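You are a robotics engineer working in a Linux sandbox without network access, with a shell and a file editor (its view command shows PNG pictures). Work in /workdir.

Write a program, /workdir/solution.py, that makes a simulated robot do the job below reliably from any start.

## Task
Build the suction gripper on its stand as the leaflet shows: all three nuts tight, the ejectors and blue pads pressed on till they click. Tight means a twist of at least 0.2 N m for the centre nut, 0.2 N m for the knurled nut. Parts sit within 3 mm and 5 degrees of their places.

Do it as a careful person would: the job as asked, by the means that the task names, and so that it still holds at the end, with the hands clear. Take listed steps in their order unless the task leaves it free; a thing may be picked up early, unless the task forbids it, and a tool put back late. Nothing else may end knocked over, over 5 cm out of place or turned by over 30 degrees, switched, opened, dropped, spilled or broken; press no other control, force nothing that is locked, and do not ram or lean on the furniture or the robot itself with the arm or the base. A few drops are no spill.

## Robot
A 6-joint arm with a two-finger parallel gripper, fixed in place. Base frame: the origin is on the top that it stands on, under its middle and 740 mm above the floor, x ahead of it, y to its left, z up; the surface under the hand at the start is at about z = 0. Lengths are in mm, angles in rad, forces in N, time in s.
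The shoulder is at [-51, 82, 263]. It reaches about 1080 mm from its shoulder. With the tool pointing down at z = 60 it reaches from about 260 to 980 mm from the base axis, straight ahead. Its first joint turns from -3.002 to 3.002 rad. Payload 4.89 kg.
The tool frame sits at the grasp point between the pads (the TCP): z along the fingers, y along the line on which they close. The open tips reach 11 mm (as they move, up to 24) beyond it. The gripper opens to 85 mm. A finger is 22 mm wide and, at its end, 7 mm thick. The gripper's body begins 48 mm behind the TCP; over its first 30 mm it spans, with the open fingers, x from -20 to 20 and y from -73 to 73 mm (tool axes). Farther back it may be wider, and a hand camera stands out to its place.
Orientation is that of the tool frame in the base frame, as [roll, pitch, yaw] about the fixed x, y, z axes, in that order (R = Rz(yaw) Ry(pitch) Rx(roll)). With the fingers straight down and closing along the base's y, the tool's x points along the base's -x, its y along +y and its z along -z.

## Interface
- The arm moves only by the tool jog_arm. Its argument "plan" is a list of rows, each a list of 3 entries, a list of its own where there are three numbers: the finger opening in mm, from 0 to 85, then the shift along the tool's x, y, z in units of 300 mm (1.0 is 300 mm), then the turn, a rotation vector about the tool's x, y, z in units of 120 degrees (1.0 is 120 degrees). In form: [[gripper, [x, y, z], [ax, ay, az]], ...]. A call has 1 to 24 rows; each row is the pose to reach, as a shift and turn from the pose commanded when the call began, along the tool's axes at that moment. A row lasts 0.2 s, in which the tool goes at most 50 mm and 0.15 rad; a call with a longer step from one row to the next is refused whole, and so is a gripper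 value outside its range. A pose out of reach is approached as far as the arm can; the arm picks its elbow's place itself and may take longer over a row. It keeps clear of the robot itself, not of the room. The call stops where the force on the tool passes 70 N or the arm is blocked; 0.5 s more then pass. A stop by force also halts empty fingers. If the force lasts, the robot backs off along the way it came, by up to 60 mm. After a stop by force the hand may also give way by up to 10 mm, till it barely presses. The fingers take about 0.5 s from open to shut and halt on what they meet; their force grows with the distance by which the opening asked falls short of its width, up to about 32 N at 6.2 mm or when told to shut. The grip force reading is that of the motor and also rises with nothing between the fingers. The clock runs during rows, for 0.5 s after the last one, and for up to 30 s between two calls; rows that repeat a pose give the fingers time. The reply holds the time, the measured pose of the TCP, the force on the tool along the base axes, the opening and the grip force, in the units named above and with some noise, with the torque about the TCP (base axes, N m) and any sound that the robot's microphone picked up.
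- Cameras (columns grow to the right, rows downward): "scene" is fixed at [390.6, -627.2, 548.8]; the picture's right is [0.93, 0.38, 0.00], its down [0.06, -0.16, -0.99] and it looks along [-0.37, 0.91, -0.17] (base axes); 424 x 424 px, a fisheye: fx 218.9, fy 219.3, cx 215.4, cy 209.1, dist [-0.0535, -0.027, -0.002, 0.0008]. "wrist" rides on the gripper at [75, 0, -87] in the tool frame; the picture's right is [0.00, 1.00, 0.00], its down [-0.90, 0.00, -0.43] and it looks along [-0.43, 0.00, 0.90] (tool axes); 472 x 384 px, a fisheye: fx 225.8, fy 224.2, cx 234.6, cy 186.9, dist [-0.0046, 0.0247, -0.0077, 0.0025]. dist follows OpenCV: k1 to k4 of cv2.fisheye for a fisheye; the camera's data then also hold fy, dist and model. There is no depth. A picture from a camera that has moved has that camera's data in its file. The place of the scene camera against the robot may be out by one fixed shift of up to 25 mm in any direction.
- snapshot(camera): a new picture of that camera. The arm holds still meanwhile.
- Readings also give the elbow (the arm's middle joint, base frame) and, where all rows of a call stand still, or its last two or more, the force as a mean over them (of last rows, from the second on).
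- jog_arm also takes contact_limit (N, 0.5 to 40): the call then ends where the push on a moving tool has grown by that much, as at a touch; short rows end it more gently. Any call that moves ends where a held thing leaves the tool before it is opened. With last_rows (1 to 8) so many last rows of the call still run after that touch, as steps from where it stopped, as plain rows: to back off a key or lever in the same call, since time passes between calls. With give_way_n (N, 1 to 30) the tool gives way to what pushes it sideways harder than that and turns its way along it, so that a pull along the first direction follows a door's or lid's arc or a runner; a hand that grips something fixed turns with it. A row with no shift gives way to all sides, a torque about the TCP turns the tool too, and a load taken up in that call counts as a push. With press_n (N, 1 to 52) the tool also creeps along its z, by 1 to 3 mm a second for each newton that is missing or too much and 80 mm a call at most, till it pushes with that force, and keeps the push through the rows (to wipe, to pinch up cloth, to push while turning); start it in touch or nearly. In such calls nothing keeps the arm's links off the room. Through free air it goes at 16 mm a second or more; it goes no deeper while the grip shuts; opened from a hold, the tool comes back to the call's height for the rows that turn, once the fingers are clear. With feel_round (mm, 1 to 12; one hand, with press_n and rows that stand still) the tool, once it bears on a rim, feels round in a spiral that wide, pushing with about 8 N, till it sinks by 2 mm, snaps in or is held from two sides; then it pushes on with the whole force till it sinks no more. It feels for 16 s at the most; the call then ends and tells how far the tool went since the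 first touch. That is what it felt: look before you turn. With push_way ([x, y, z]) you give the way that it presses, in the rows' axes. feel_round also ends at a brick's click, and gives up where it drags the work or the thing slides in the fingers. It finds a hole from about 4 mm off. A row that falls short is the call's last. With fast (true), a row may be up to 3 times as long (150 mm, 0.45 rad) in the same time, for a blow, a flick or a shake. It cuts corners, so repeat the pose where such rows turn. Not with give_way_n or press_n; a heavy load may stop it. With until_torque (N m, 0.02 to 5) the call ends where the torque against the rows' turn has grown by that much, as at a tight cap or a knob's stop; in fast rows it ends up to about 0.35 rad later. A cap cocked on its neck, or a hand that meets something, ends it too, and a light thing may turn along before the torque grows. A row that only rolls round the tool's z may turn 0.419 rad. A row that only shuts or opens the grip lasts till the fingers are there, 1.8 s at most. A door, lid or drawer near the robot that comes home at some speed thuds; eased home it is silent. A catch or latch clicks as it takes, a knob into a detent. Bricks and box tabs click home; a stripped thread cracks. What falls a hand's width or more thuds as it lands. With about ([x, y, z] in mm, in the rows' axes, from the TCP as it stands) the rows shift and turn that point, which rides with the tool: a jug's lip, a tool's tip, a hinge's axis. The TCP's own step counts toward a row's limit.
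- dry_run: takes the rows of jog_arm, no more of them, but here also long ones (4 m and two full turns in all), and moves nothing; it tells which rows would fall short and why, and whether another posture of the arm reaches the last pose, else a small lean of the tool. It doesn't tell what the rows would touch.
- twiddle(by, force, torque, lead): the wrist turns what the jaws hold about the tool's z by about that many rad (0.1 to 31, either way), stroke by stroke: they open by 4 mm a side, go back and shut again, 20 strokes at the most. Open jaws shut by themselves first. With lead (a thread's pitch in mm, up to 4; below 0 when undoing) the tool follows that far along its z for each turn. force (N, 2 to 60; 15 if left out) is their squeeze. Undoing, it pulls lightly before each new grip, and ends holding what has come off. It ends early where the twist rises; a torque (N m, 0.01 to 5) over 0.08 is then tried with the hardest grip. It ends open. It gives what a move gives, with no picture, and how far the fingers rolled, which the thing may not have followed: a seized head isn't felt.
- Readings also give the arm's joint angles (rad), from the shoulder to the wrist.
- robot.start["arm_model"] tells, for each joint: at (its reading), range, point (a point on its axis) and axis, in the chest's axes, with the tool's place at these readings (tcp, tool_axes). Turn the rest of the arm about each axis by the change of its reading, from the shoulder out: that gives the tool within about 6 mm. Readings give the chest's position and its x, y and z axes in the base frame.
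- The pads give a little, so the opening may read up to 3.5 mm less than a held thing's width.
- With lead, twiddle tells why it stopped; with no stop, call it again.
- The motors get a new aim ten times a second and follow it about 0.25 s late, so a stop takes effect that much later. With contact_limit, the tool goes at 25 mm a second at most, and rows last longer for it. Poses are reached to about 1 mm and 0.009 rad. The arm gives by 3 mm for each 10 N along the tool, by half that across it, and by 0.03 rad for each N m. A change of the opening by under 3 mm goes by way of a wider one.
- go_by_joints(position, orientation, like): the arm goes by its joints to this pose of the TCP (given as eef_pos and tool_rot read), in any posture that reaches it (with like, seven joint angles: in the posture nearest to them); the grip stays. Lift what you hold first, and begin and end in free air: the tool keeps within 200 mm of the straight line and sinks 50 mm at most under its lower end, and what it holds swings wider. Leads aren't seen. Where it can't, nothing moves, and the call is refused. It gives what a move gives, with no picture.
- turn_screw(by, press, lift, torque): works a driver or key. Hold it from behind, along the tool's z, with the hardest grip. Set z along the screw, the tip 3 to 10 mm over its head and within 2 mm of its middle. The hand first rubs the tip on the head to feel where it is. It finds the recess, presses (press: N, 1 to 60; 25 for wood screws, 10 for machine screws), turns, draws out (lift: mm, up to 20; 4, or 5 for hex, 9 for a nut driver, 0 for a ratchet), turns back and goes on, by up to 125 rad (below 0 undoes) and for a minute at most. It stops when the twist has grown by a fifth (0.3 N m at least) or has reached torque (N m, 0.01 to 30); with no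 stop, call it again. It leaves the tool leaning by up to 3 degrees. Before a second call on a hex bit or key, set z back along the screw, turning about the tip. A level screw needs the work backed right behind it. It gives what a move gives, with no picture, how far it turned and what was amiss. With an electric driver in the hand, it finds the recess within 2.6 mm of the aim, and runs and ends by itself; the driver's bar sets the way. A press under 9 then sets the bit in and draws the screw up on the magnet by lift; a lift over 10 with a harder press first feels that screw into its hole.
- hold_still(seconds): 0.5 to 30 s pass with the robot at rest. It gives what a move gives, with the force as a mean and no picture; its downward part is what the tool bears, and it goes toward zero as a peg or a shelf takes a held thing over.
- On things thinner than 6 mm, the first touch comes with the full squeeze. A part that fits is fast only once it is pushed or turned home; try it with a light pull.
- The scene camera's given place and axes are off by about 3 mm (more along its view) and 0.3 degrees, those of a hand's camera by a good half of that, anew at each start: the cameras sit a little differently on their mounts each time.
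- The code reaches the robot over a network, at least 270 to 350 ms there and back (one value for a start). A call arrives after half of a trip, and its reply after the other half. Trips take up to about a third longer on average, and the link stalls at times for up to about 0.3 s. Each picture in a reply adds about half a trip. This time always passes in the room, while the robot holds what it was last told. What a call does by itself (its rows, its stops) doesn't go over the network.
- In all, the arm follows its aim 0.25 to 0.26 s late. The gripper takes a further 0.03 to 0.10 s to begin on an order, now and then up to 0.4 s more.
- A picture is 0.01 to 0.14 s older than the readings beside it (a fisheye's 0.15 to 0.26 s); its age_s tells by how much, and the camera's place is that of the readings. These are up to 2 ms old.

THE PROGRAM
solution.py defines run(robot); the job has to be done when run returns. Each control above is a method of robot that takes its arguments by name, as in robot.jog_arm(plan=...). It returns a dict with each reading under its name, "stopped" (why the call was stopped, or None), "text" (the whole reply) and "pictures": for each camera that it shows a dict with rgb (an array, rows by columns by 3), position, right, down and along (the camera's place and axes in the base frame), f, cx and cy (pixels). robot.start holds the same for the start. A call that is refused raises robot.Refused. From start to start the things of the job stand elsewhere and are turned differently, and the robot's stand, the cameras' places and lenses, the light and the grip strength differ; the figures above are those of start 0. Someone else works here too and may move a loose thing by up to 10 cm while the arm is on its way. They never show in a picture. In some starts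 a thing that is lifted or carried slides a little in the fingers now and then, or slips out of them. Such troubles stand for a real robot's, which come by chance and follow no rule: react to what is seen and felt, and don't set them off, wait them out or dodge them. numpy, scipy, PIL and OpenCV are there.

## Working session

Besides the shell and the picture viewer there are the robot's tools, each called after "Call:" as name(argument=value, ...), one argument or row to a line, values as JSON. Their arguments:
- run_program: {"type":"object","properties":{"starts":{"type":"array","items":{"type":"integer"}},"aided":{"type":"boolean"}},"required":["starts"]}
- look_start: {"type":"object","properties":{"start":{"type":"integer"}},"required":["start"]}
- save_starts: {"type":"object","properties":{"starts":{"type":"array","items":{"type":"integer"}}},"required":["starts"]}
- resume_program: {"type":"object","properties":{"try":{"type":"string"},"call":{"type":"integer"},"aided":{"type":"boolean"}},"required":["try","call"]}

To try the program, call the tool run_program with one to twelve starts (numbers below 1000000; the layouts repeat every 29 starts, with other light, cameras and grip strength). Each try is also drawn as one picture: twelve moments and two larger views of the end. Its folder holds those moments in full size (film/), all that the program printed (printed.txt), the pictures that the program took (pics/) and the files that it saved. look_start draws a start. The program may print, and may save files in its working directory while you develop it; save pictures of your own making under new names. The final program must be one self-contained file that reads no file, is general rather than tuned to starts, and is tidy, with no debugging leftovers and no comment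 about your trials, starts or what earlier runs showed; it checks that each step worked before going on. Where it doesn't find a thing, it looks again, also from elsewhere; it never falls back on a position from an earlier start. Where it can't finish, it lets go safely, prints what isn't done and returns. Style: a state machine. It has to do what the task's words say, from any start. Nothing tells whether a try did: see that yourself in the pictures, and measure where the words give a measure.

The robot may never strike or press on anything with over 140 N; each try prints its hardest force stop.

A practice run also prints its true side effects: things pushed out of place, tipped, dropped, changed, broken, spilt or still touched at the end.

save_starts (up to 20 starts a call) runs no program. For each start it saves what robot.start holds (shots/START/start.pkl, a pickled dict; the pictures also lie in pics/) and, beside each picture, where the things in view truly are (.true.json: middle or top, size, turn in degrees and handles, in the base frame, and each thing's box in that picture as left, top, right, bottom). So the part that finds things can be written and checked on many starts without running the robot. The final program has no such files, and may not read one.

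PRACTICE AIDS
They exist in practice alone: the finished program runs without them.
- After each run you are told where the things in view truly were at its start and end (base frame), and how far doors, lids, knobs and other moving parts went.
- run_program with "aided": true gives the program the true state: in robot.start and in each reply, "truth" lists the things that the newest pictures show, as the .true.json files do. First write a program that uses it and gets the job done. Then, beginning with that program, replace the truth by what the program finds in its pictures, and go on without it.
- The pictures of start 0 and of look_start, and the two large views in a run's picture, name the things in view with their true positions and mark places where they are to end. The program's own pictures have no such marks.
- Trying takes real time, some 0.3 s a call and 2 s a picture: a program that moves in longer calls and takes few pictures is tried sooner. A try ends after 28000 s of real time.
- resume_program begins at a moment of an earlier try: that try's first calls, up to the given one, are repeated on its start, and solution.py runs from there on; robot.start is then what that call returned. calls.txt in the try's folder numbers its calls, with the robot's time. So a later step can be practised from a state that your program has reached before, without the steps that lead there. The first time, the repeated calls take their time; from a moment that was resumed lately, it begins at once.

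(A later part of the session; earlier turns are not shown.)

```bash
cd /workdir && cat dev/p8_job.py
```

```text
# ------------------------------------------------------------------- the job

PITCH, TORQUE = 1.25, 0.38
SETBACKS, MOVES, SWEEPS = 20, 30, 5


class Setback(Exception):
    """Something didn't work as planned and has to be tried anew."""


class Job:
    """A state machine: each state is a method that returns the next one."""

    def __init__(self, robot):
        self.hand, self.arm = Hand(robot), Kinematics(robot.start)
        self.seats, self.seat = [], None
        self.part = self.grasp = self.held = None
        self.aside, self.hints, self.shunned, self.bad_spots = False, [], [], []
        self.setbacks, self.first_width = 0, 0.0

    def run(self):
        state = self.find_bench
        while state is not None:
            try:
                state = state()
            except (Setback, self.hand.robot.Refused) as setback:
                self.say(f"{state.__name__}: {setback}")
                state = self.after_setback(state)

    def say(self, text):
        print(f"{self.hand.reply['time_s']:7.1f} s  {text}")

    def after_setback(self, state):
        counter = self.seat or self
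        counter.setbacks += 1
        if state == self.finish:
            return None
        if counter.setbacks > SETBACKS:
            return self.finish
        return state if self.seat is None else self.recover

    # ---- moving and looking

    def riding(self):
        """Points that move with the tool."""
        openings = {round(self.hand.width), round(self.hand.opening)} if self.held is None else {round(self.grasp.width)}
        points = [gripper_points(opening)[::3] for opening in openings]
        return np.vstack(points + ([] if self.held is None else [at(self.held, self.part.shape.skin[::2])]))

    def way_to(self, T):
        return self.planner.way(self.hand.aim, T, self.riding(), self.bench.obstacles())

    def travel(self, T, way=None):
        way = way or self.way_to(T)
        if way is None:
            self.rise(50)
            way = self.way_to(T)
        if way is None:
            raise Setback("there is no free way")
        stop = self.hand.follow(way)
        self.check_hold()
        if stop:
            raise Setback(stop)

    def take_posture(self, flipped):
        """Flips the wrist or turns it back, with the tool held out level."""
        hand, arm = self.hand, self.arm
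        if arm.flipped == flipped:
            return
        for pan in self.planner.home[0] + np.array([0, -0.3, 0.3, -0.6, 0.6, -0.9, 0.9]):
            before, after = (arm.tool((pan, 300, 190, PI / 2, s * (0.45 if flipped else -0.45), 0.5)) for s in (1, -1))
            points, things = self.riding(), self.bench.obstacles()
            with arm.posture(flipped):
                roomy = self.planner.free(after, points, things, 39)
            way = roomy and self.planner.free(before, points, things, 39) and self.way_to(before)
            if way:
                self.travel(before, way)
                hand.swing(after, np.multiply(hand.reply["joint angles"], (1, 1, 1, 1, 1, -1, 1)))
                arm.flipped = hand.reply["joint angles"][5] < 0
                break
        if arm.flipped != flipped:
            raise Setback("there is no room to flip the wrist")

    def rise(self, distance):
        """Backs out, upward or along the tool, whichever has more room."""
        start, points, things = self.hand.aim, self.riding(), self.bench.obstacles()
        inward = -unit((start[:3, 3] - self.arm.hub) * (1, 1, 0))
        best = (-np.inf, start)
        for bonus, way in ((1, -start[:3, 2]), (0, UP), (-2, unit(UP + inward)), (-2, unit(UP - inward))):
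            rooms = [self.planner.rooms(shift(*f * distance * way) @ start, points, things) for f in (0.2, 0.5, 1)]
            if all(room is not None for room in rooms):
                score = bonus + sum(min(room.min(), 4) for room in rooms)
                best = max(best, (score, shift(*distance * way) @ start), key=lambda pair: pair[0])
        self.hand.line(best[1], 12)

    def look_at(self, target, distance, azimuth, slant=0.3):
        """A view of the target from about that side and slant, or None if there is none to be had."""
        sight = self.hand.mount[:3, 3] + distance * np.array([-np.sin(0.3), 0, np.cos(0.3)])
        wanted, options = heading(azimuth) * np.sin(slant) + UP * np.cos(slant), []
        for i, lean, side in itertools.product(range(-6, 6), (0, 0.2, -0.2, 0.4, -0.4, 0.6, -0.6), (0, 0.3, -0.3)):
            T = spin(z=azimuth + i * PI / 6) @ FLIP @ spin(y=lean) @ spin(x=side)
            T = pose(target - T[:3, :3] @ sight, T[:3, :3])
            miss = np.linalg.norm(unit((T @ self.hand.mount)[:3, 3] - target) - wanted)
            options.append((3 * miss + 0.5 * abs(lean) + 0.7 * abs(side) + 0.03 * abs(i), len(options), T))
        points, things = self.riding(), self.bench.obstacles()
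        for _, _, T in sorted(options):
            way = self.planner.free(T, points, things, TRAVEL_ROOM) and self.way_to(T)
            if way:
                self.travel(T, way)
                return self.hand.look()
        return None

    def look_round(self, target, distance, azimuths, slant=0.3):
        views = [self.look_at(target, distance, azimuth, slant) for azimuth in azimuths]
        return [view for view in views if view is not None]

    def clear_views(self, place, distance, without=()):
        """Two views of the place from different sides, with as little in the way as can be."""
        solids = blockers(self.bench.things(without) + self.bench.furniture)
        points, options, views = place + np.array([heading(i * PI / 3) for i in range(6)]) * 18, [], []
        for azimuth, slant in itertools.product(np.arange(12) * PI / 6, (0.45, 0.75, 1.0)):
            eye = place + distance * (heading(azimuth) * np.sin(slant) + UP * np.cos(slant))
            hidden = np.any([solid.hides(at(inverse(T), points), at(inverse(T), eye)) for solid, T in solids], axis=0)
            options.append((3 * hidden.mean() + slant + np.linalg.norm(eye - self.hand.T[:3, 3]) / 2000, azimuth, slant))
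        for _ in range(4):
            if len(views) < 2 and options:
                _, azimuth, slant = min(options)
                views += self.look_round(place, distance, [azimuth], slant)
                options = [option for option in options if abs(wrap(option[1] - azimuth)) > 1.0]
        return views

    def sweep(self, turn_number):
        """Views of the whole working part of the mat; each sweep looks from other places."""
        mat, step = self.bench.mat, (0, 70, -70)[turn_number % 3]
        places = [(x + step, -40 + step / 2, -PI / 2) for x in (-420, -200, 20, 240, 440)] \
            + [(x + step, -240, PI / 2) for x in (440, 240, 20, -200, -420)]
        return [view for x, y, side in places for view in
                self.look_round(at(mat, (x, y, 0)), 330, [yaw_of(mat) + side + step / 70], 0.3 + abs(step) / 300)]

    # ---- holding

    def check_hold(self):
        hand = self.hand
        if self.held is not None and (hand.width < self.grasp.width - 7 or "left the tool" in (hand.reply["stopped"] or "")):
            T, self.held = hand.T @ self.held, None
            hand.grip(self.grasp.opening)
            if self.part.kind is self.seat.kind and np.linalg.norm(gap(self.seat.goal, T)[:2]) < 12:
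                self.mark_seated()
            else:
                self.hints.insert(0, T[:3, 3] * (1, 1, 0))
            raise Setback(f"the {self.part.kind.name} slipped out of the fingers")

    def mark_seated(self):
        self.seat.part, self.part.T = self.part, self.seat.goal
        self.bench.built.append(self.part)

    def measure_hold(self, lifted=True):
        """Measures the part in the fingers.  One picture can't tell a small part's depth from its
        side shift: till it is lifted the depth is known, and from then on it is taken to slide down."""
        self.check_hold()
        view, kind = self.hand.look(), self.part.kind
        T = view.tool @ self.held
        pivot = pose(middle_of(kind, T), view.tool[:3, :3])
        others = blockers(t for t in self.bench.things() if apart(t.T, T) < 200)

        def best_fit(play, guesses):
            starts = (pivot @ shift(z=z) @ spin(y=tip) @ inverse(pivot) @ T for z, tip in guesses)
            fits = (fit(kind.shape, start, [view], others, play, (6, 4, 2, 1.5), pivot) for start in starts)
            return max(fits, key=lambda pair: pair[1])

        play = (FIXED, 0.5, 5, FIXED, FIXED, 0.03) if lifted else (3, 0.5, FIXED, FIXED, FIXED, 0.03)
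        found, score = best_fit(play, [(0, 0)])
        if kind.leans or lifted and score < 0.6:
            guesses = [(0, 0)] if score > 0.75 else itertools.product((0, 4, 8), (0, 0.15, -0.15, 0.4, -0.4))
            other, better = best_fit((5, 0.5, 5, 0.1, 0.1, 0.05) if kind.leans else (0.1, 0.5, 5, FIXED, 0.1, 0.05), guesses)
            if better > score + (-0.02 if kind.leans else 0.2):
                found, score = other, better
        if score > 0.35:
            self.held = inverse(view.tool) @ found
        return view, score

    def holds_square(self):
        """Whether the part sits in the fingers well enough to be put on."""
        slant = np.arccos(np.clip(-self.held[2, 2], -1, 1))
        depth = tip_reach(self.grasp.width) - middle_of(self.part.kind, self.held)[2]
        return self.grasp.square and slant < 0.12 and depth > self.part.kind.depths[-1] - 1.5 \
            and abs(self.hand.width - self.first_width) < 2.5

    def let_go(self, extra=9.0):
        self.held = None
        self.hand.grip(self.grasp.width + extra)

    def ghosts(self, kind):
        """The parts that will be built before the last one of this kind is taken."""
        last = max(i for i, seat in enumerate(self.seats) if seat.kind is kind)
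        return [Thing(seat.kind.shape, seat.T, seat.kind) for seat in self.seats[:last] if seat.part is None]

    # ---- states: getting to know the bench

    def find_bench(self):
        hand = self.hand
        self.planner = Planner(self.arm, hand.aim)
        views, here = [hand.first_view], self.arm.coordinates(hand.aim)
        rolls = wrap(here[5] + np.array([2.1, -2.1]) + 0.5 * self.setbacks)
        for roll in sorted(rolls, key=lambda r: abs(r - here[5])):
            hand.follow(self.planner.leg(self.arm.coordinates(hand.aim), np.r_[here[:5], np.clip(roll, -2.9, 2.9)]))
            views.append(hand.look())
        mat, score = find_mat(views)
        if score < 800:
            raise Setback("the mat isn't in sight")
        self.bench = Bench(mat)
        self.planner = Planner(self.arm, pose(at(mat, (0, -150, 250)), FLIP[:3, :3]))
        self.grasper = Grasper(self.planner, self.bench, hand)
        self.home = level(at(mat, (0, -170, 330)), yaw_of(mat) - PI / 2) @ FLIP
        self.travel(shift(z=max(0, hand.aim[2, 3] - 330)) @ self.home)
        self.leaflet = Thing(LEAFLET_ZONE, find_leaflet(mat, [hand.look()])[0])
        self.bench.furniture.append(self.leaflet)
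        return self.survey

    def survey(self):
        bench, views = self.bench, self.sweep(self.setbacks)
        self.leaflet.T = find_leaflet(bench.mat, best_views(self.leaflet.T[:3, 3], views, 5) or views)[0]
        self.leaflet.shape = LEAFLET
        chart, tries = Chart(bench.mat, views, blockers(bench.furniture)), [(bench.mat, 0.0)]
        for _, seed in chart.patches(STANDS.paint, STANDS.height, STANDS.half, 6):
            tries += [bench.identify(STANDS, seed, [view]) for view in best_views(seed[:3, 3], views, 2)]
        T, score = max(tries, key=lambda pair: pair[1])
        if score < 0.4:
            raise Setback("the stand isn't in sight")
        target, yaw = at(T, 40 * UP), yaw_of(T)
        close = self.look_round(target, 215, yaw + PI / 2 * np.arange(4)) \
            + self.look_round(target, 225, yaw + np.array([-2.3, -0.8]), 0.75)
        self.hand.mount, T, share = calibrate(STAND, T, close + best_views(target, views, 4), self.hand.mount)
        if share < 0.65:
            raise Setback("the camera's views of the stand don't agree")
        for view in views:
            view.remount(self.hand.mount)
        bench.fixtures.append(Thing(STAND, T, STANDS))
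        self.seats = leaflet_order(bench.fixtures[0])
        bench.detect(views + close)
        bench.unknown = []
        self.say(f"found {len(bench.loose)} of {len(self.seats)} parts")
        return self.choose

    def search(self):
        """Looks for missing parts, first where they are likely to be."""
        self.take_posture(False)
        if self.hints:
            views = self.clear_views(self.hints.pop(0) + 10 * UP, 270)
        else:
            self.seat.sweeps += 1
            if self.seat.sweeps > SWEEPS:
                self.say(f"the {self.seat.kind.name} is nowhere to be seen")
                return self.finish
            if self.seat.sweeps % 2 == 0:
                self.bench.phantoms = []
            stand = self.bench.fixtures[0].T
            views = self.sweep(self.seat.sweeps)
            for i in range(4):
                views += self.look_round(stand[:3, 3], 300, [yaw_of(stand) + 0.8 * self.seat.sweeps + i * PI / 2], 0.9)
        if views:
            self.bench.detect(views)
        return self.choose

    def inspect(self):
        """Takes a closer look at a part that was only doubtfully seen."""
        self.take_posture(False)
        part = self.bench.doubts.pop(0)
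        self.bench.loose.append(part)
        try:
            views = self.clear_views(middle_of(part.kind, part.T), 200 + part.kind.half[0], [part])
        finally:
            self.bench.loose.remove(part)
        self.bench.confirm(part, views, 0.04 * self.seat.sweeps)
        return self.choose

    # ---- states: fetching a part

    def choose(self):
        """Picks the next seat, and the part to be moved for it."""
        bench = self.bench
        self.seat = next((seat for seat in self.seats if not seat.done), None)
        if self.seat is None:
            return self.finish
        if self.seat.part is not None:
            return self.fasten
        if not any(bench.missing(kind) for kind in FINDING_ORDER):
            self.hints = []
        parts = sorted((t for t in bench.loose if t.kind is self.seat.kind), key=lambda t: apart(t.T, self.seat.T))
        if bench.open_doubts():
            return self.inspect
        if self.hints:
            return self.search
        self.seat.moves += 1
        self.seat.flipped = self.grasper.needs_flip(self.seat)
        if self.seat.moves > MOVES:
            return self.finish
        if not parts:
            covers = (t for t in bench.loose if t.kind.leans and middle_of(t.kind, t.T)[2] > t.kind.waist + 2.5)
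            return self.pick if self.seat.sweeps and any(self.plan(t, True) for t in covers) else self.search
        early = (t for t in bench.loose if self.seat.kind.joint == "rests" and self.would_be_covered(t))
        if any(self.plan(t, True) for t in early) or any(self.plan(t, False) for t in parts) \
< truncated lines 305-311 >
...the hand."""
        ghosts = self.ghosts(part.kind)
        if not any(ghost.room(at(shift(z=75 - part.T[2, 3]) @ part.T, part.shape.skin), 45) < 0
                   for ghost in ghosts if ghost.kind.leans):
            return False
        with self.arm.posture(False):
            return self.grasper.best(part, self.bench.obstacles(self.bench.loose) + ghosts, limit=2.2) is None

    def in_the_way_of(self, part):
        """The loose parts that keep the hand from this one."""
        grasp = self.best_grasp(part, self.bench.obstacles(self.bench.loose), None)
        if grasp is None:
            return []
        with self.arm.posture(grasp.flipped):
            points = np.vstack([gripper_points(grasp.opening), at(inverse(grasp.tool), part.shape.skin)])
            others = [t for t in self.bench.loose if t is not part]
            rooms = np.min([self.planner.rooms(part.T @ grasp.tool @ step, points, others)
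                            for step in (np.eye(4), shift(z=-grasp.back), *grasp.way_out)], axis=0)
        return [others[i] for i in np.argsort(rooms) if rooms[i] < TRAVEL_ROOM + 1]

    def best_grasp(self, part, things, seat):
        """The best grasp with either posture of the wrist; only one in the seat's posture goes straight on."""
        wanted, best, limit = seat is not None and seat.flipped, None, np.inf
        near = np.linalg.norm((part.T[:3, 3] - self.arm.hub)[:2]) < (600 if wanted else 420)
        for flipped in (wanted, not wanted):
            if near or not flipped:
                with self.arm.posture(flipped):
                    best = self.grasper.best(part, things, seat if flipped == wanted else None, self.shunned, limit) or best
            if best is not None:
                limit = best.cost - FLIP_COST - REGRASP_COST * (seat is not None)
        return best

    def plan(self, part, aside):
        """Settles on a grasp of the part; unless it goes straight on, there has to be a spot for it."""
        for _ in range(4):
            grasp = self.best_grasp(part, self.bench.obstacles([part]), None if aside else self.seat)
            if grasp is None:
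                break
            grasp.square &= not aside and grasp.flipped == self.seat.flipped
            with self.arm.posture(grasp.flipped):
                if grasp.square or self.free_spot(part, grasp, inverse(grasp.tool)) is not None:
                    self.part, self.grasp, self.aside = part, grasp, aside
                    return True
            self.shunned.append(part.T @ grasp.tool)
        return False

    def free_spot(self, part, grasp, held):
        flipped = self.seat.flipped and part.kind is self.seat.kind
        return self.grasper.free_spot(part, grasp, held, self.ghosts(part.kind), self.bad_spots, flipped)

    def forget(self, part):
        self.bench.loose.remove(part)
        self.hints.insert(0, part.T[:3, 3] * (1, 1, 0))

    def pick(self):
        hand, part, name = self.hand, self.part, self.part.kind.name
        for _ in range(3):
            self.take_posture(self.grasp.flipped)
            before, hand.opening = part.T, self.grasp.opening
            self.travel(part.T @ self.grasp.tool @ shift(z=-self.grasp.back))
            if not self.bench.refresh(part, hand.look()):
                self.forget(part)
                raise Setback(f"the {name} isn't where it was")
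            if part.kind.symmetry > 2 and max(tilt_of(before), tilt_of(part.T)) < 0.3:
                part.T = part.T @ spin(z=-gap(before, part.T)[5])
            step, others = gap(before, part.T), self.bench.obstacles([part])
            if np.linalg.norm(step[:3]) < 6 and np.linalg.norm(step[3:]) < 0.15 \
                    and self.grasper.reachable(part, self.grasp, 0.0, others):
                break
            if not self.plan(part, self.aside):
                raise Setback(f"the {name} can't be grasped as it lies")
        else:
            raise Setback(f"the {name} can't be measured steadily")
        grasp = self.grasp
        T = part.T @ grasp.tool
        hand.settle(T @ shift(z=-min(grasp.back, 40)), 1.2)
        if hand.feel(T, 6):
            if apart(hand.T, T) > 2.5:
                self.shunned.append(T)
                hand.line(T @ shift(z=-grasp.back), 12)
                raise Setback(f"the fingers met something beside the {name}")
            hand.line(hand.aim @ shift(z=-0.8))
        error = gap(T, hand.T)
        hand.grip(0)
        if not -4.5 < hand.width - grasp.width < 2.5:
            self.shunned.append(T)
            hand.grip(max(grasp.opening, hand.width + 5))
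            hand.line(hand.aim @ shift(z=-grasp.back), 12)
            raise Setback(f"the fingers didn't close on the {name}")
        self.bench.loose.remove(part)
        self.first_width = hand.width
        self.held = shift(-error[0], 0, -error[2]) @ inverse(grasp.tool)
        if part.kind.leans:
            self.hints.append(part.T[:3, 3] * (1, 1, 0))
        self.measure_hold(lifted=False)
        start = hand.aim
        for step in grasp.way_out:
            if hand.feel(start @ step, 22):
                self.check_hold()
                raise Setback(f"the {name} is caught")
        return self.put_on if self.holds_square() else self.put_aside

    def put_aside(self):
        """Sets the part down where the hand can take it squarely when its turn comes."""
        hand, part = self.hand, self.part
        spot = self.free_spot(part, self.grasp, self.held)
        back = spot is None
        spot = part.T if back else spot
        self.grasp.square = False
        self.travel(shift(z=40) @ spot @ inverse(self.held))
        view, _ = self.measure_hold()
        ground = at(spot, part.shape.skin) * (1, 1, 0)
        ground = ground[view.sees(ground, [(part.shape.solid, view.tool @ self.held)] + blockers(self.bench.things()))]
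        if not back and len(ground) > 10 and is_green(view.colours(ground)).mean() < 0.75:
            self.bad_spots.append(spot)
            raise Setback("the spot isn't bare")
        T = spot @ inverse(self.held)
        hand.line(shift(z=15) @ T, 12)
        touched = hand.feel(shift(z=-5) @ T, 3 + 2 * part.kind.leans)
        self.check_hold()
        if touched and hand.T[2, 3] - T[2, 3] > 7 and not back:
            self.bad_spots.append(spot)
            hand.line(shift(z=45) @ T, 12)
            raise Setback("something lies on the spot")
        part.T, part.views = shift(*(hand.T - T)[:2, 3]) @ spot, []
        self.let_go(12)
        self.bench.loose.append(part)
        hand.line(hand.aim @ shift(z=-55), 15)
        if not self.bench.refresh(part, hand.look()):
            self.forget(part)
        self.say(f"put the {part.kind.name} aside")
        return self.choose

    # ---- states: putting a part on

    def put_on(self):
        hand, kind = self.hand, self.seat.kind
        goal = self.grasper.seating(self.seat, self.grasp.width, self.held)
        if goal is None:
            return self.put_aside
        self.travel(shift(z=kind.entry + 24) @ goal @ inverse(self.held))
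        self.measure_hold()
        if not self.holds_square():
            return self.put_aside
        hand.snapped = False
        hand.settle(shift(z=kind.entry + 4) @ goal @ inverse(self.held), 0.5)
        if not (self.lower(goal) and (kind.joint != "snaps" or self.snap())):
            hand.press(1, 2)
            hand.feel(shift(z=kind.entry + 24 - gap(goal, hand.T @ self.held)[2]) @ hand.aim, 25)
            self.check_hold()
            self.grasp.square = self.seat.setbacks % 3 != 2
            raise Setback(f"the {kind.name} didn't go on")
        hand.press(2, 2)
        self.mark_seated()
        self.let_go()
        hand.line(shift(z=55) @ hand.aim, 15)
        return self.fasten

    def lower(self, goal):
        """Works the held part down over its pins; tells whether it went on."""
        hand, kind = self.hand, self.seat.kind
        enough = {"rests": 1.8, "screws": kind.entry - 3.0, "snaps": kind.entry - 2.0}[kind.joint]
        force = 10 if kind.joint == "rests" else 6
        height, stalls = np.inf, 0
        while stalls < 4:
            if stalls % 2:
                hand.press(force, 2, feel_round=3)
            else:
                hand.press(force, 8 if kind.joint == "rests" else 5)
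            self.check_hold()
            before, off = height, gap(goal, hand.T @ self.held)
            height = off[2]
            if np.linalg.norm(off[:2]) > 4.5 or height < -5:
                return False
            if height < enough:
                return True
            if height > before - 1.0:
                self.measure_hold()
                stalls += 1
                if gap(goal, hand.T @ self.held)[2] < enough:
                    return True
        return False

    def snap(self):
        """Presses the held part home; tells whether it clicked, or else holds against a light pull."""
        hand = self.hand
        for force in (18, 26, 34):
            if force == 18 or not hand.snapped:
                hand.press(force, 6)
        self.check_hold()
        if not hand.snapped:
            hand.press(1, 4)
            hand.snapped = hand.feel(shift(z=6) @ hand.aim, 9)
        return hand.snapped

    def fasten(self):
        """Checks the part in its seat, and tightens it or presses it home till it is fast."""
        seat, kind = self.seat, self.seat.kind
        height = self.height_in_seat()
        if height is None:
            self.bench.built.remove(seat.part)
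            seat.part = None
            self.hints.insert(0, seat.goal[:3, 3] * (1, 1, 0))
            raise Setback(f"the {kind.name} isn't in its seat")
        if kind.joint == "screws":
            self.tighten(height)
            self.measure_built()
        elif kind.joint == "snaps" and not self.hand.snapped or height > 2.0:
            self.push_home(height)
        seat.done, self.shunned = True, []
        self.say(f"the {kind.name} is on")
        return self.choose

    def height_in_seat(self):
        """How high the part stands over its seat, or None if it isn't on its pins."""
        seat, kind = self.seat, self.seat.kind
        others, pivot = self.bench.around(seat.goal, kind, [seat.part]), seat.goal
        play = (0.4, 0.4, 6, 0.003, 0.003, 0.02)
        for attempt in range(3):
            view = self.hand.look() if attempt == 0 else \
                self.look_at(at(seat.goal, 15 * UP), 200, yaw_of(seat.goal) + (attempt - 1.5) * PI, 0.6)
            if view is not None:
                T, score = max((fit(kind.shape, seat.goal @ shift(z=z), [view], others, play, (4, 2, 1.5), pivot)
                                for z in np.arange(0, min(kind.entry, 20) + 1, 4)), key=lambda pair: pair[1])
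                off = gap(seat.goal, T)
                if score > 0.45 and np.linalg.norm(off[:2]) < 2.5:
                    return off[2]
        return None

    def over_seat(self, width, tips):
        """The tool's pose with the tips at that height over the seat, turned as near to the present one as it can be."""
        seat = self.seat
        self.take_posture(seat.flipped)
        poses = [seat.goal @ spin(z=i * PI / 6) @ shift(z=tips + tip_reach(width)) @ FLIP for i in range(12)]
        points, things = gripper_points(round(width) + 10, 2.0), self.bench.obstacles([seat.part])
        poses = [T for T in poses if self.planner.free(shift(z=3) @ T, points, things, 1.0)]
        if not poses:
            raise Setback(f"there is no room over the {seat.kind.name}")
        return min(poses, key=lambda T: np.linalg.norm(gap(self.hand.aim, T)[3:]))

    def tighten(self, height):
        hand, kind = self.hand, self.seat.kind
        width = kind.faces[0][1]
        for _ in range(6):
            T = self.over_seat(width, max(height, 0) + 3.5)
            hand.opening = width + 10
            self.travel(shift(z=40) @ T)
            hand.settle(shift(z=20) @ T, 0.6)
            if hand.feel(T, 6):
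                hand.line(shift(z=55) @ T, 15)
                raise Setback(f"the fingers met something beside the {kind.name}")
            reply = hand.twiddle(31, lead=PITCH, torque=TORQUE)
            hand.opening = hand.width
            hand.line(shift(z=55) @ hand.aim, 15)
            height = self.height_in_seat()
            if height is None:
                raise Setback(f"the {kind.name} came off")
            if "torque asked for" in (reply["stopped"] or "") and height < 1.5:
                return
        raise Setback(f"the {kind.name} doesn't come tight")

    def push_home(self, height):
        """Presses on the part with the shut fingers."""
        hand, kind = self.hand, self.seat.kind
        top = kind.shape.skin[:, 2].max()
        T = self.over_seat(0, top + max(height, 0) + 3)
        hand.opening = 0.0
        self.travel(shift(z=25) @ T)
        hand.settle(T, 0.8)
        for force in (12, 24, 36):
            hand.press(force, 5)
        hand.press(2, 2)
        hand.line(shift(z=45) @ hand.aim, 15)
        hand.grip(60)
        height = self.height_in_seat()
        if height is None or height > 1.5:
            raise Setback(f"the {kind.name} doesn't go home")

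    def measure_built(self):
        """Measures the part that the last nut has fixed: its holes leave it a little play."""
        seat = min((s for s in self.seats if s.kind.leans and s.done),
                   key=lambda s: np.linalg.norm(middle_of(s.kind, s.T) - self.seat.goal[:3, 3]))
        part, (half_x, half_y) = seat.part, seat.kind.half
        views = []
        for s in SIDES:
            end = at(part.T, (0.6 * s * half_x * (half_x > half_y), 0.5 * s * half_y * (half_y > half_x), 15))
            views += self.look_round(end, 175, [yaw_of(part.T) + s * PI / 2 * (half_y > half_x) + (s < 0) * PI * (half_x > half_y)])
        T, score = fit(part.shape, part.T, views, self.bench.around(part.T, part.kind, [part]), (1, 1, 0.3, 0.003, 0.003, 0.02))
        if score > 0.5:
            part.T = T

    # ---- states: trouble and the end

    def recover(self):
        """Gets the hand clear, and goes on with the part in it if there is one."""
        points, things = self.riding(), self.bench.obstacles()
        if not self.planner.free(self.hand.aim, points, things, TRAVEL_ROOM) or not self.hand.sure:
            self.rise(35)
        self.check_hold()
        if self.held is None:
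            return self.choose
        self.measure_hold()
        return self.put_on if self.holds_square() else self.put_aside

    def finish(self):
        left = [seat.kind.name for seat in self.seats if not seat.done]
        print("the gripper is built" if self.seats and not left else "not done: " + (", ".join(left) or "everything"))
        if self.held is not None:
            self.put_aside()
        if self.seats:
            self.take_posture(False)
            self.travel(self.home)
        return None


def run(robot):
    Job(robot).run()
```

```bash
cd /workdir && sed -n 300,315p dev/p8_job.py; cat dev/p7_grasp.py
```

```text
        if not parts:
            covers = (t for t in bench.loose if t.kind.leans and middle_of(t.kind, t.T)[2] > t.kind.waist + 2.5)
            return self.pick if self.seat.sweeps and any(self.plan(t, True) for t in covers) else self.search
        early = (t for t in bench.loose if self.seat.kind.joint == "rests" and self.would_be_covered(t))
        if any(self.plan(t, True) for t in early) or any(self.plan(t, False) for t in parts) \
                or any(self.plan(other, True) for t in parts for other in self.in_the_way_of(t)):
            return self.pick
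        self.forget(parts[0])
        raise Setback(f"the {self.seat.kind.name} can't be grasped")

    def would_be_covered(self, part):
        """Whether what is built before its turn would be in the way of the hand."""
        ghosts = self.ghosts(part.kind)
        if not any(ghost.room(at(shift(z=75 - part.T[2, 3]) @ part.T, part.shape.skin), 45) < 0
                   for ghost in ghosts if ghost.kind.leans):
            return False


# -------------------------------------------------------------------- grasps

FITS = ((0.0, 6.0, 3.0), (0.5, 4.0, 1.5), (1.6, 2.5, 0.3))     # cost, gap beside the part, growth of the fingers
TRAVEL_ROOM = 11.0
REGRASP_COST, TOPPLED_COST, FLIP_COST = 3.0, 7.0, 0.7


@dataclasses.dataclass
class Grasp:
    """tool is the tool's pose in the part's frame.  A square grasp is along the part's axis.
    After any other the part is set down, turned in one of the rests."""
    tool: np.ndarray
    width: float
    opening: float
    square: bool
    cost: float
    flipped: bool
    rests: list
    back: float = 0.0
    way_out: tuple = ()


def grasp_options(kind, T):
    """All grasps of a part that lies at T, as (cost, numbers), cheapest first."""
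    options = []
    rolls = (0, 0.2, -0.2, 0.4, -0.4) if kind.leans else (0,)
    for hold, (frame, width) in enumerate(kind.holds(T)):
        up = (T @ frame)[2, :3]
        if abs(up[1]) > (0.8 if kind.leans else 0.35):
            continue
        plumb, sideways = np.arctan2(-up[0], -up[2]), hold < len(kind.faces)
        leans = [0.0] + [wrap(plumb + 0.17 * i) for i in range(-8, 9) if abs(wrap(plumb + 0.17 * i)) > 0.08]
        for lean, roll, depth, offset in itertools.product(leans, rolls, kind.depths, kind.offsets):
            square = sideways and lean == roll == 0 and abs(offset) <= (22 if kind.leans else 5 * (kind.joint != "screws"))
            cost = (REGRASP_COST * (not square) + abs(wrap(lean - plumb)) + 0.6 * abs(lean) * sideways + 5 * abs(roll)
                    + 1.8 * (kind.depths[0] - depth) / (kind.depths[0] - kind.depths[-1]) + 2.5 * (depth == kind.depths[-1])
                    + 2 * abs(offset) / max(max(kind.offsets), 1) + 0.3 * (width > kind.faces[0][1]))
            if abs(wrap(lean - plumb)) < 1.4:
                options.append((cost, hold, lean, roll, depth, offset, square))
    return sorted(options)


def headroom(tool, width):
    """How high the lowest point of the hand is over the mat."""
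    wrist = (at(tool, WRIST_SPHERES[:, :3])[:, 2] - WRIST_SPHERES[:, 3]).min() - 7
    return min(wrist, at(tool, gripper_points(round(width)))[:, 2].min())


def resting_poses(kind, rests, width, held):
    """Of these turns, those in which the held part can be set down, as poses over the origin."""
    poses = []
    for T in rests:
        T = shift(z=-at(T, kind.shape.skin)[:, 2].min()) @ T
        tool = T @ inverse(held)
        if headroom(tool, width) > -1.7:
            poses.append(T)
    return poses


class Grasper:
    """Chooses how to take a part, where to put it aside and how to hold it over its seat."""

    def __init__(self, planner, bench, hand):
        self.planner, self.bench, self.hand = planner, bench, hand

    def best(self, part, things, seat=None, shunned=(), limit=np.inf):
        """The cheapest grasp that clears the things; a square one has to suit the seat as well.
        A toppled part is righted a quarter turn at a time, or else moved as it lies."""
        kind, arm, holds = part.kind, self.planner.arm, part.kind.holds(part.T)
        in_reach, best = {}, None
        for cost, hold, lean, roll, depth, offset, square in grasp_options(kind, part.T):
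            if cost >= limit:
                break
            if not in_reach.get((hold, lean, roll), True):
                continue
            frame, width = holds[hold]
            width = width * np.cos(roll) + 2 * kind.waist * abs(np.sin(roll))
            tool = frame @ shift(offset * kind.leans) @ spin(y=lean) @ spin(x=roll) \
                @ shift(offset * (not kind.leans), 0, depth - tip_reach(width))
            T, held = part.T @ tool, inverse(tool)
            if headroom(T, width) < 1.0:
                continue
            pitches = () if hold >= len(kind.faces) else (0.0,) if tilt_of(part.T) < UPSIDE_DOWN else (PI / 2, -PI / 2)
            rests = resting_poses(kind, [spin(y=p) @ pose(R=(FLIP @ inverse(frame))[:3, :3]) for p in pitches], width, held)
            if not rests and tilt_of(part.T) > TOPPLED:
                rests, square, cost = [pose(R=part.T[:3, :3])], False, cost + TOPPLED_COST
            if cost >= limit or not (square or rests):
                continue
            if (hold, lean, roll) not in in_reach:
                in_reach[hold, lean, roll] = all(self.planner.free(T @ shift(z=z), np.zeros((0, 3)), things, -14)
                                                 for z in (0, -45))
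            q = arm.joints(T) if in_reach[hold, lean, roll] else None
            if q is None:
                continue
            cost += 0.06 * abs(q[5]) + sum(2.0 for S in shunned if apart(S, T) < 15 and np.linalg.norm(gap(S, T)[3:]) < 0.4)
            for cramp, space, grow in FITS:
                grasp = Grasp(tool, width, round(width + 2 * space), square, cost + cramp, arm.flipped, rests)
                if grasp.cost < limit and self.reachable(part, grasp, grow, things):
                    if square and seat is not None and self.seating(seat, width, held) is None:
                        grasp.square, grasp.cost = False, grasp.cost + REGRASP_COST
                    if (grasp.square or rests) and grasp.cost < limit:
                        best, limit = grasp, grasp.cost
                    break
        return best

    def reachable(self, part, grasp, grow, things):
        """Whether the fingers get to the part and out again with it; notes the ways in the grasp."""
        free, T = self.planner.free, part.T @ grasp.tool
        opened, closed = gripper_points(grasp.opening, grow), gripper_points(round(grasp.width), grow)
        near = [t for t in things + [part] if apart(t.T, T) < t.shape.solid.radius + 130]
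        if any(t.room(at(T, opened), cap=1.0) < 1.0 for t in near) \
                or not free(T, opened, things + [part], 1.0) or not free(T, closed, things, 1.0):
            return False
        for grasp.back in range(12, 150, 12):
            hover = T @ shift(z=-grasp.back)
            if not free(hover, opened, things + [part], 1.0):
                return False
            if grasp.back > 40 and free(hover, opened, things + [part], TRAVEL_ROOM):
                break
        eye = (hover @ self.hand.mount)[:3, 3]
        top = at(part.T, part.shape.skin[::7])
        if np.mean(np.any([t.shape.solid.hides(at(inverse(t.T), top), at(inverse(t.T), eye))
                           for t in things if t.kind and apart(t.T, part.T) < 300] or [[0]], axis=0)) > 0.5:
            return False
        load = at(inverse(grasp.tool), part.shape.skin)
        least = np.minimum([t.room(at(T, load)) for t in things], 0.5) - 0.8
        points = np.vstack([gripper_points(round(grasp.width)), load])
        for rise, way in ((0, UP), (0, -T[:3, 2]), (8, unit(-T[:3, 2] * (1, 1, 0.2)))):
            first = shift(z=rise) @ T
            for distance in (3, 7, *range(12, 170, 12)):
                last = shift(*distance * way) @ first
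                if not free(last, points, things, least):
                    break
                if distance > 20 and free(last, points, things, TRAVEL_ROOM):
                    grasp.way_out = [inverse(T) @ P for P in (first, last)[rise == 0:]]
                    return True
        return False

    def seating(self, seat, width, held):
        """The turn of the seat's goal at which the hand can put the held part there, or None."""
        things, options = self.bench.obstacles(self.bench.loose), []
        for i in range(seat.kind.symmetry):
            goal = seat.goal @ spin(z=2 * PI * i / seat.kind.symmetry)
            q = self.planner.arm.joints(goal @ inverse(held))
            if q is not None:
                options.append((abs(q[5]), i, goal))
        for grow, least in ((3.0, 0.5), (1.0, 0.0)):
            points = np.vstack([gripper_points(round(width) + extra, grow) for extra in (0, 8)])
            for _, _, goal in sorted(options):
                if all(self.planner.free(shift(z=rise) @ goal @ inverse(held), points, things, least)
                       for rise in (0, 20, 45, 75)):
                    return goal
        return None

    def needs_flip(self, seat):
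        """Whether the seat is in reach only with the wrist flipped."""
        kind, reached = seat.kind, []
        frame, width = kind.holds(seat.goal)[0]
        tool = frame @ shift(z=kind.depths[0] - tip_reach(width))
        for flipped in (False, True):
            with self.planner.arm.posture(flipped):
                reached.append(self.seating(seat, width, inverse(tool)) is not None)
        return reached == [False, True]

    def free_spot(self, part, grasp, held, ghosts, shunned, flipped):
        """A pose on the bare mat at which the held part can be left, and taken up again in that posture."""
        bench, kind = self.bench, part.kind
        things = bench.obstacles([part])
        xs, ys = (np.arange(45 - size / 2, size / 2 - 44, 20) for size in (MAT_LENGTH, MAT_DEPTH))
        spots = at(bench.mat, np.stack([*np.meshgrid(xs, ys), np.zeros((len(ys), len(xs)))], -1).reshape(-1, 3))
        radii = np.linalg.norm((spots - self.planner.arm.hub)[:, :2], axis=1)
        spots = spots[(radii > 340) & (radii < (560 if flipped or self.planner.arm.flipped else 800))]
        spots = spots[np.argsort(np.linalg.norm(spots - part.T[:3, 3], axis=1)
                                 + 0.5 * np.linalg.norm(spots - bench.fixtures[0].T[:3, 3], axis=1))]
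        above = [spots + z * UP for z in (3, 75)]
        clear = np.min([t.shape.solid.distances(at(inverse(t.T), points)).min(0)
                        for t in things[1:] + ghosts for points in above], axis=0)
        opened = gripper_points(round(grasp.width) + 12, 2.0)
        for room in (34, 22, 12):
            for spot in spots[clear > room + min(kind.half)]:
                if any(np.linalg.norm(spot - S[:3, 3]) < 50 for S in shunned):
                    continue
                options = []
                for rest, i in itertools.product(resting_poses(kind, grasp.rests, grasp.width, held), range(18)):
                    T = level(spot, yaw_of(bench.mat) + i * PI / 9) @ rest
                    q = self.planner.arm.joints(T @ inverse(held))
                    if q is not None:
                        options.append((abs(q[5] - self.hand.reply["joint angles"][6]) + 3 * abs(q[4] - PI / 2), len(options), T))
                for _, _, T in sorted(options):
                    outline, tool = at(T, kind.shape.skin), T @ inverse(held)
                    edge = np.abs(at(inverse(bench.mat), outline)[:, :2]).max(0) - (MAT_LENGTH / 2, MAT_DEPTH / 2)
                    if edge.max() > -25 or any(t.room(outline) < room for t in things[1:] + ghosts):
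                        continue
                    if not all(self.planner.free(P, opened, things[1:], 4.0) for P in
                               (tool, shift(z=40) @ tool, tool @ shift(z=-30), tool @ shift(z=-60))):
                        continue
                    with self.planner.arm.posture(flipped):
                        if self.best(Thing(kind.shape, T, kind), things + ghosts, limit=1.5 if tilt_of(T) < 0.1 else 9):
                            return T
                    break
        return None
```

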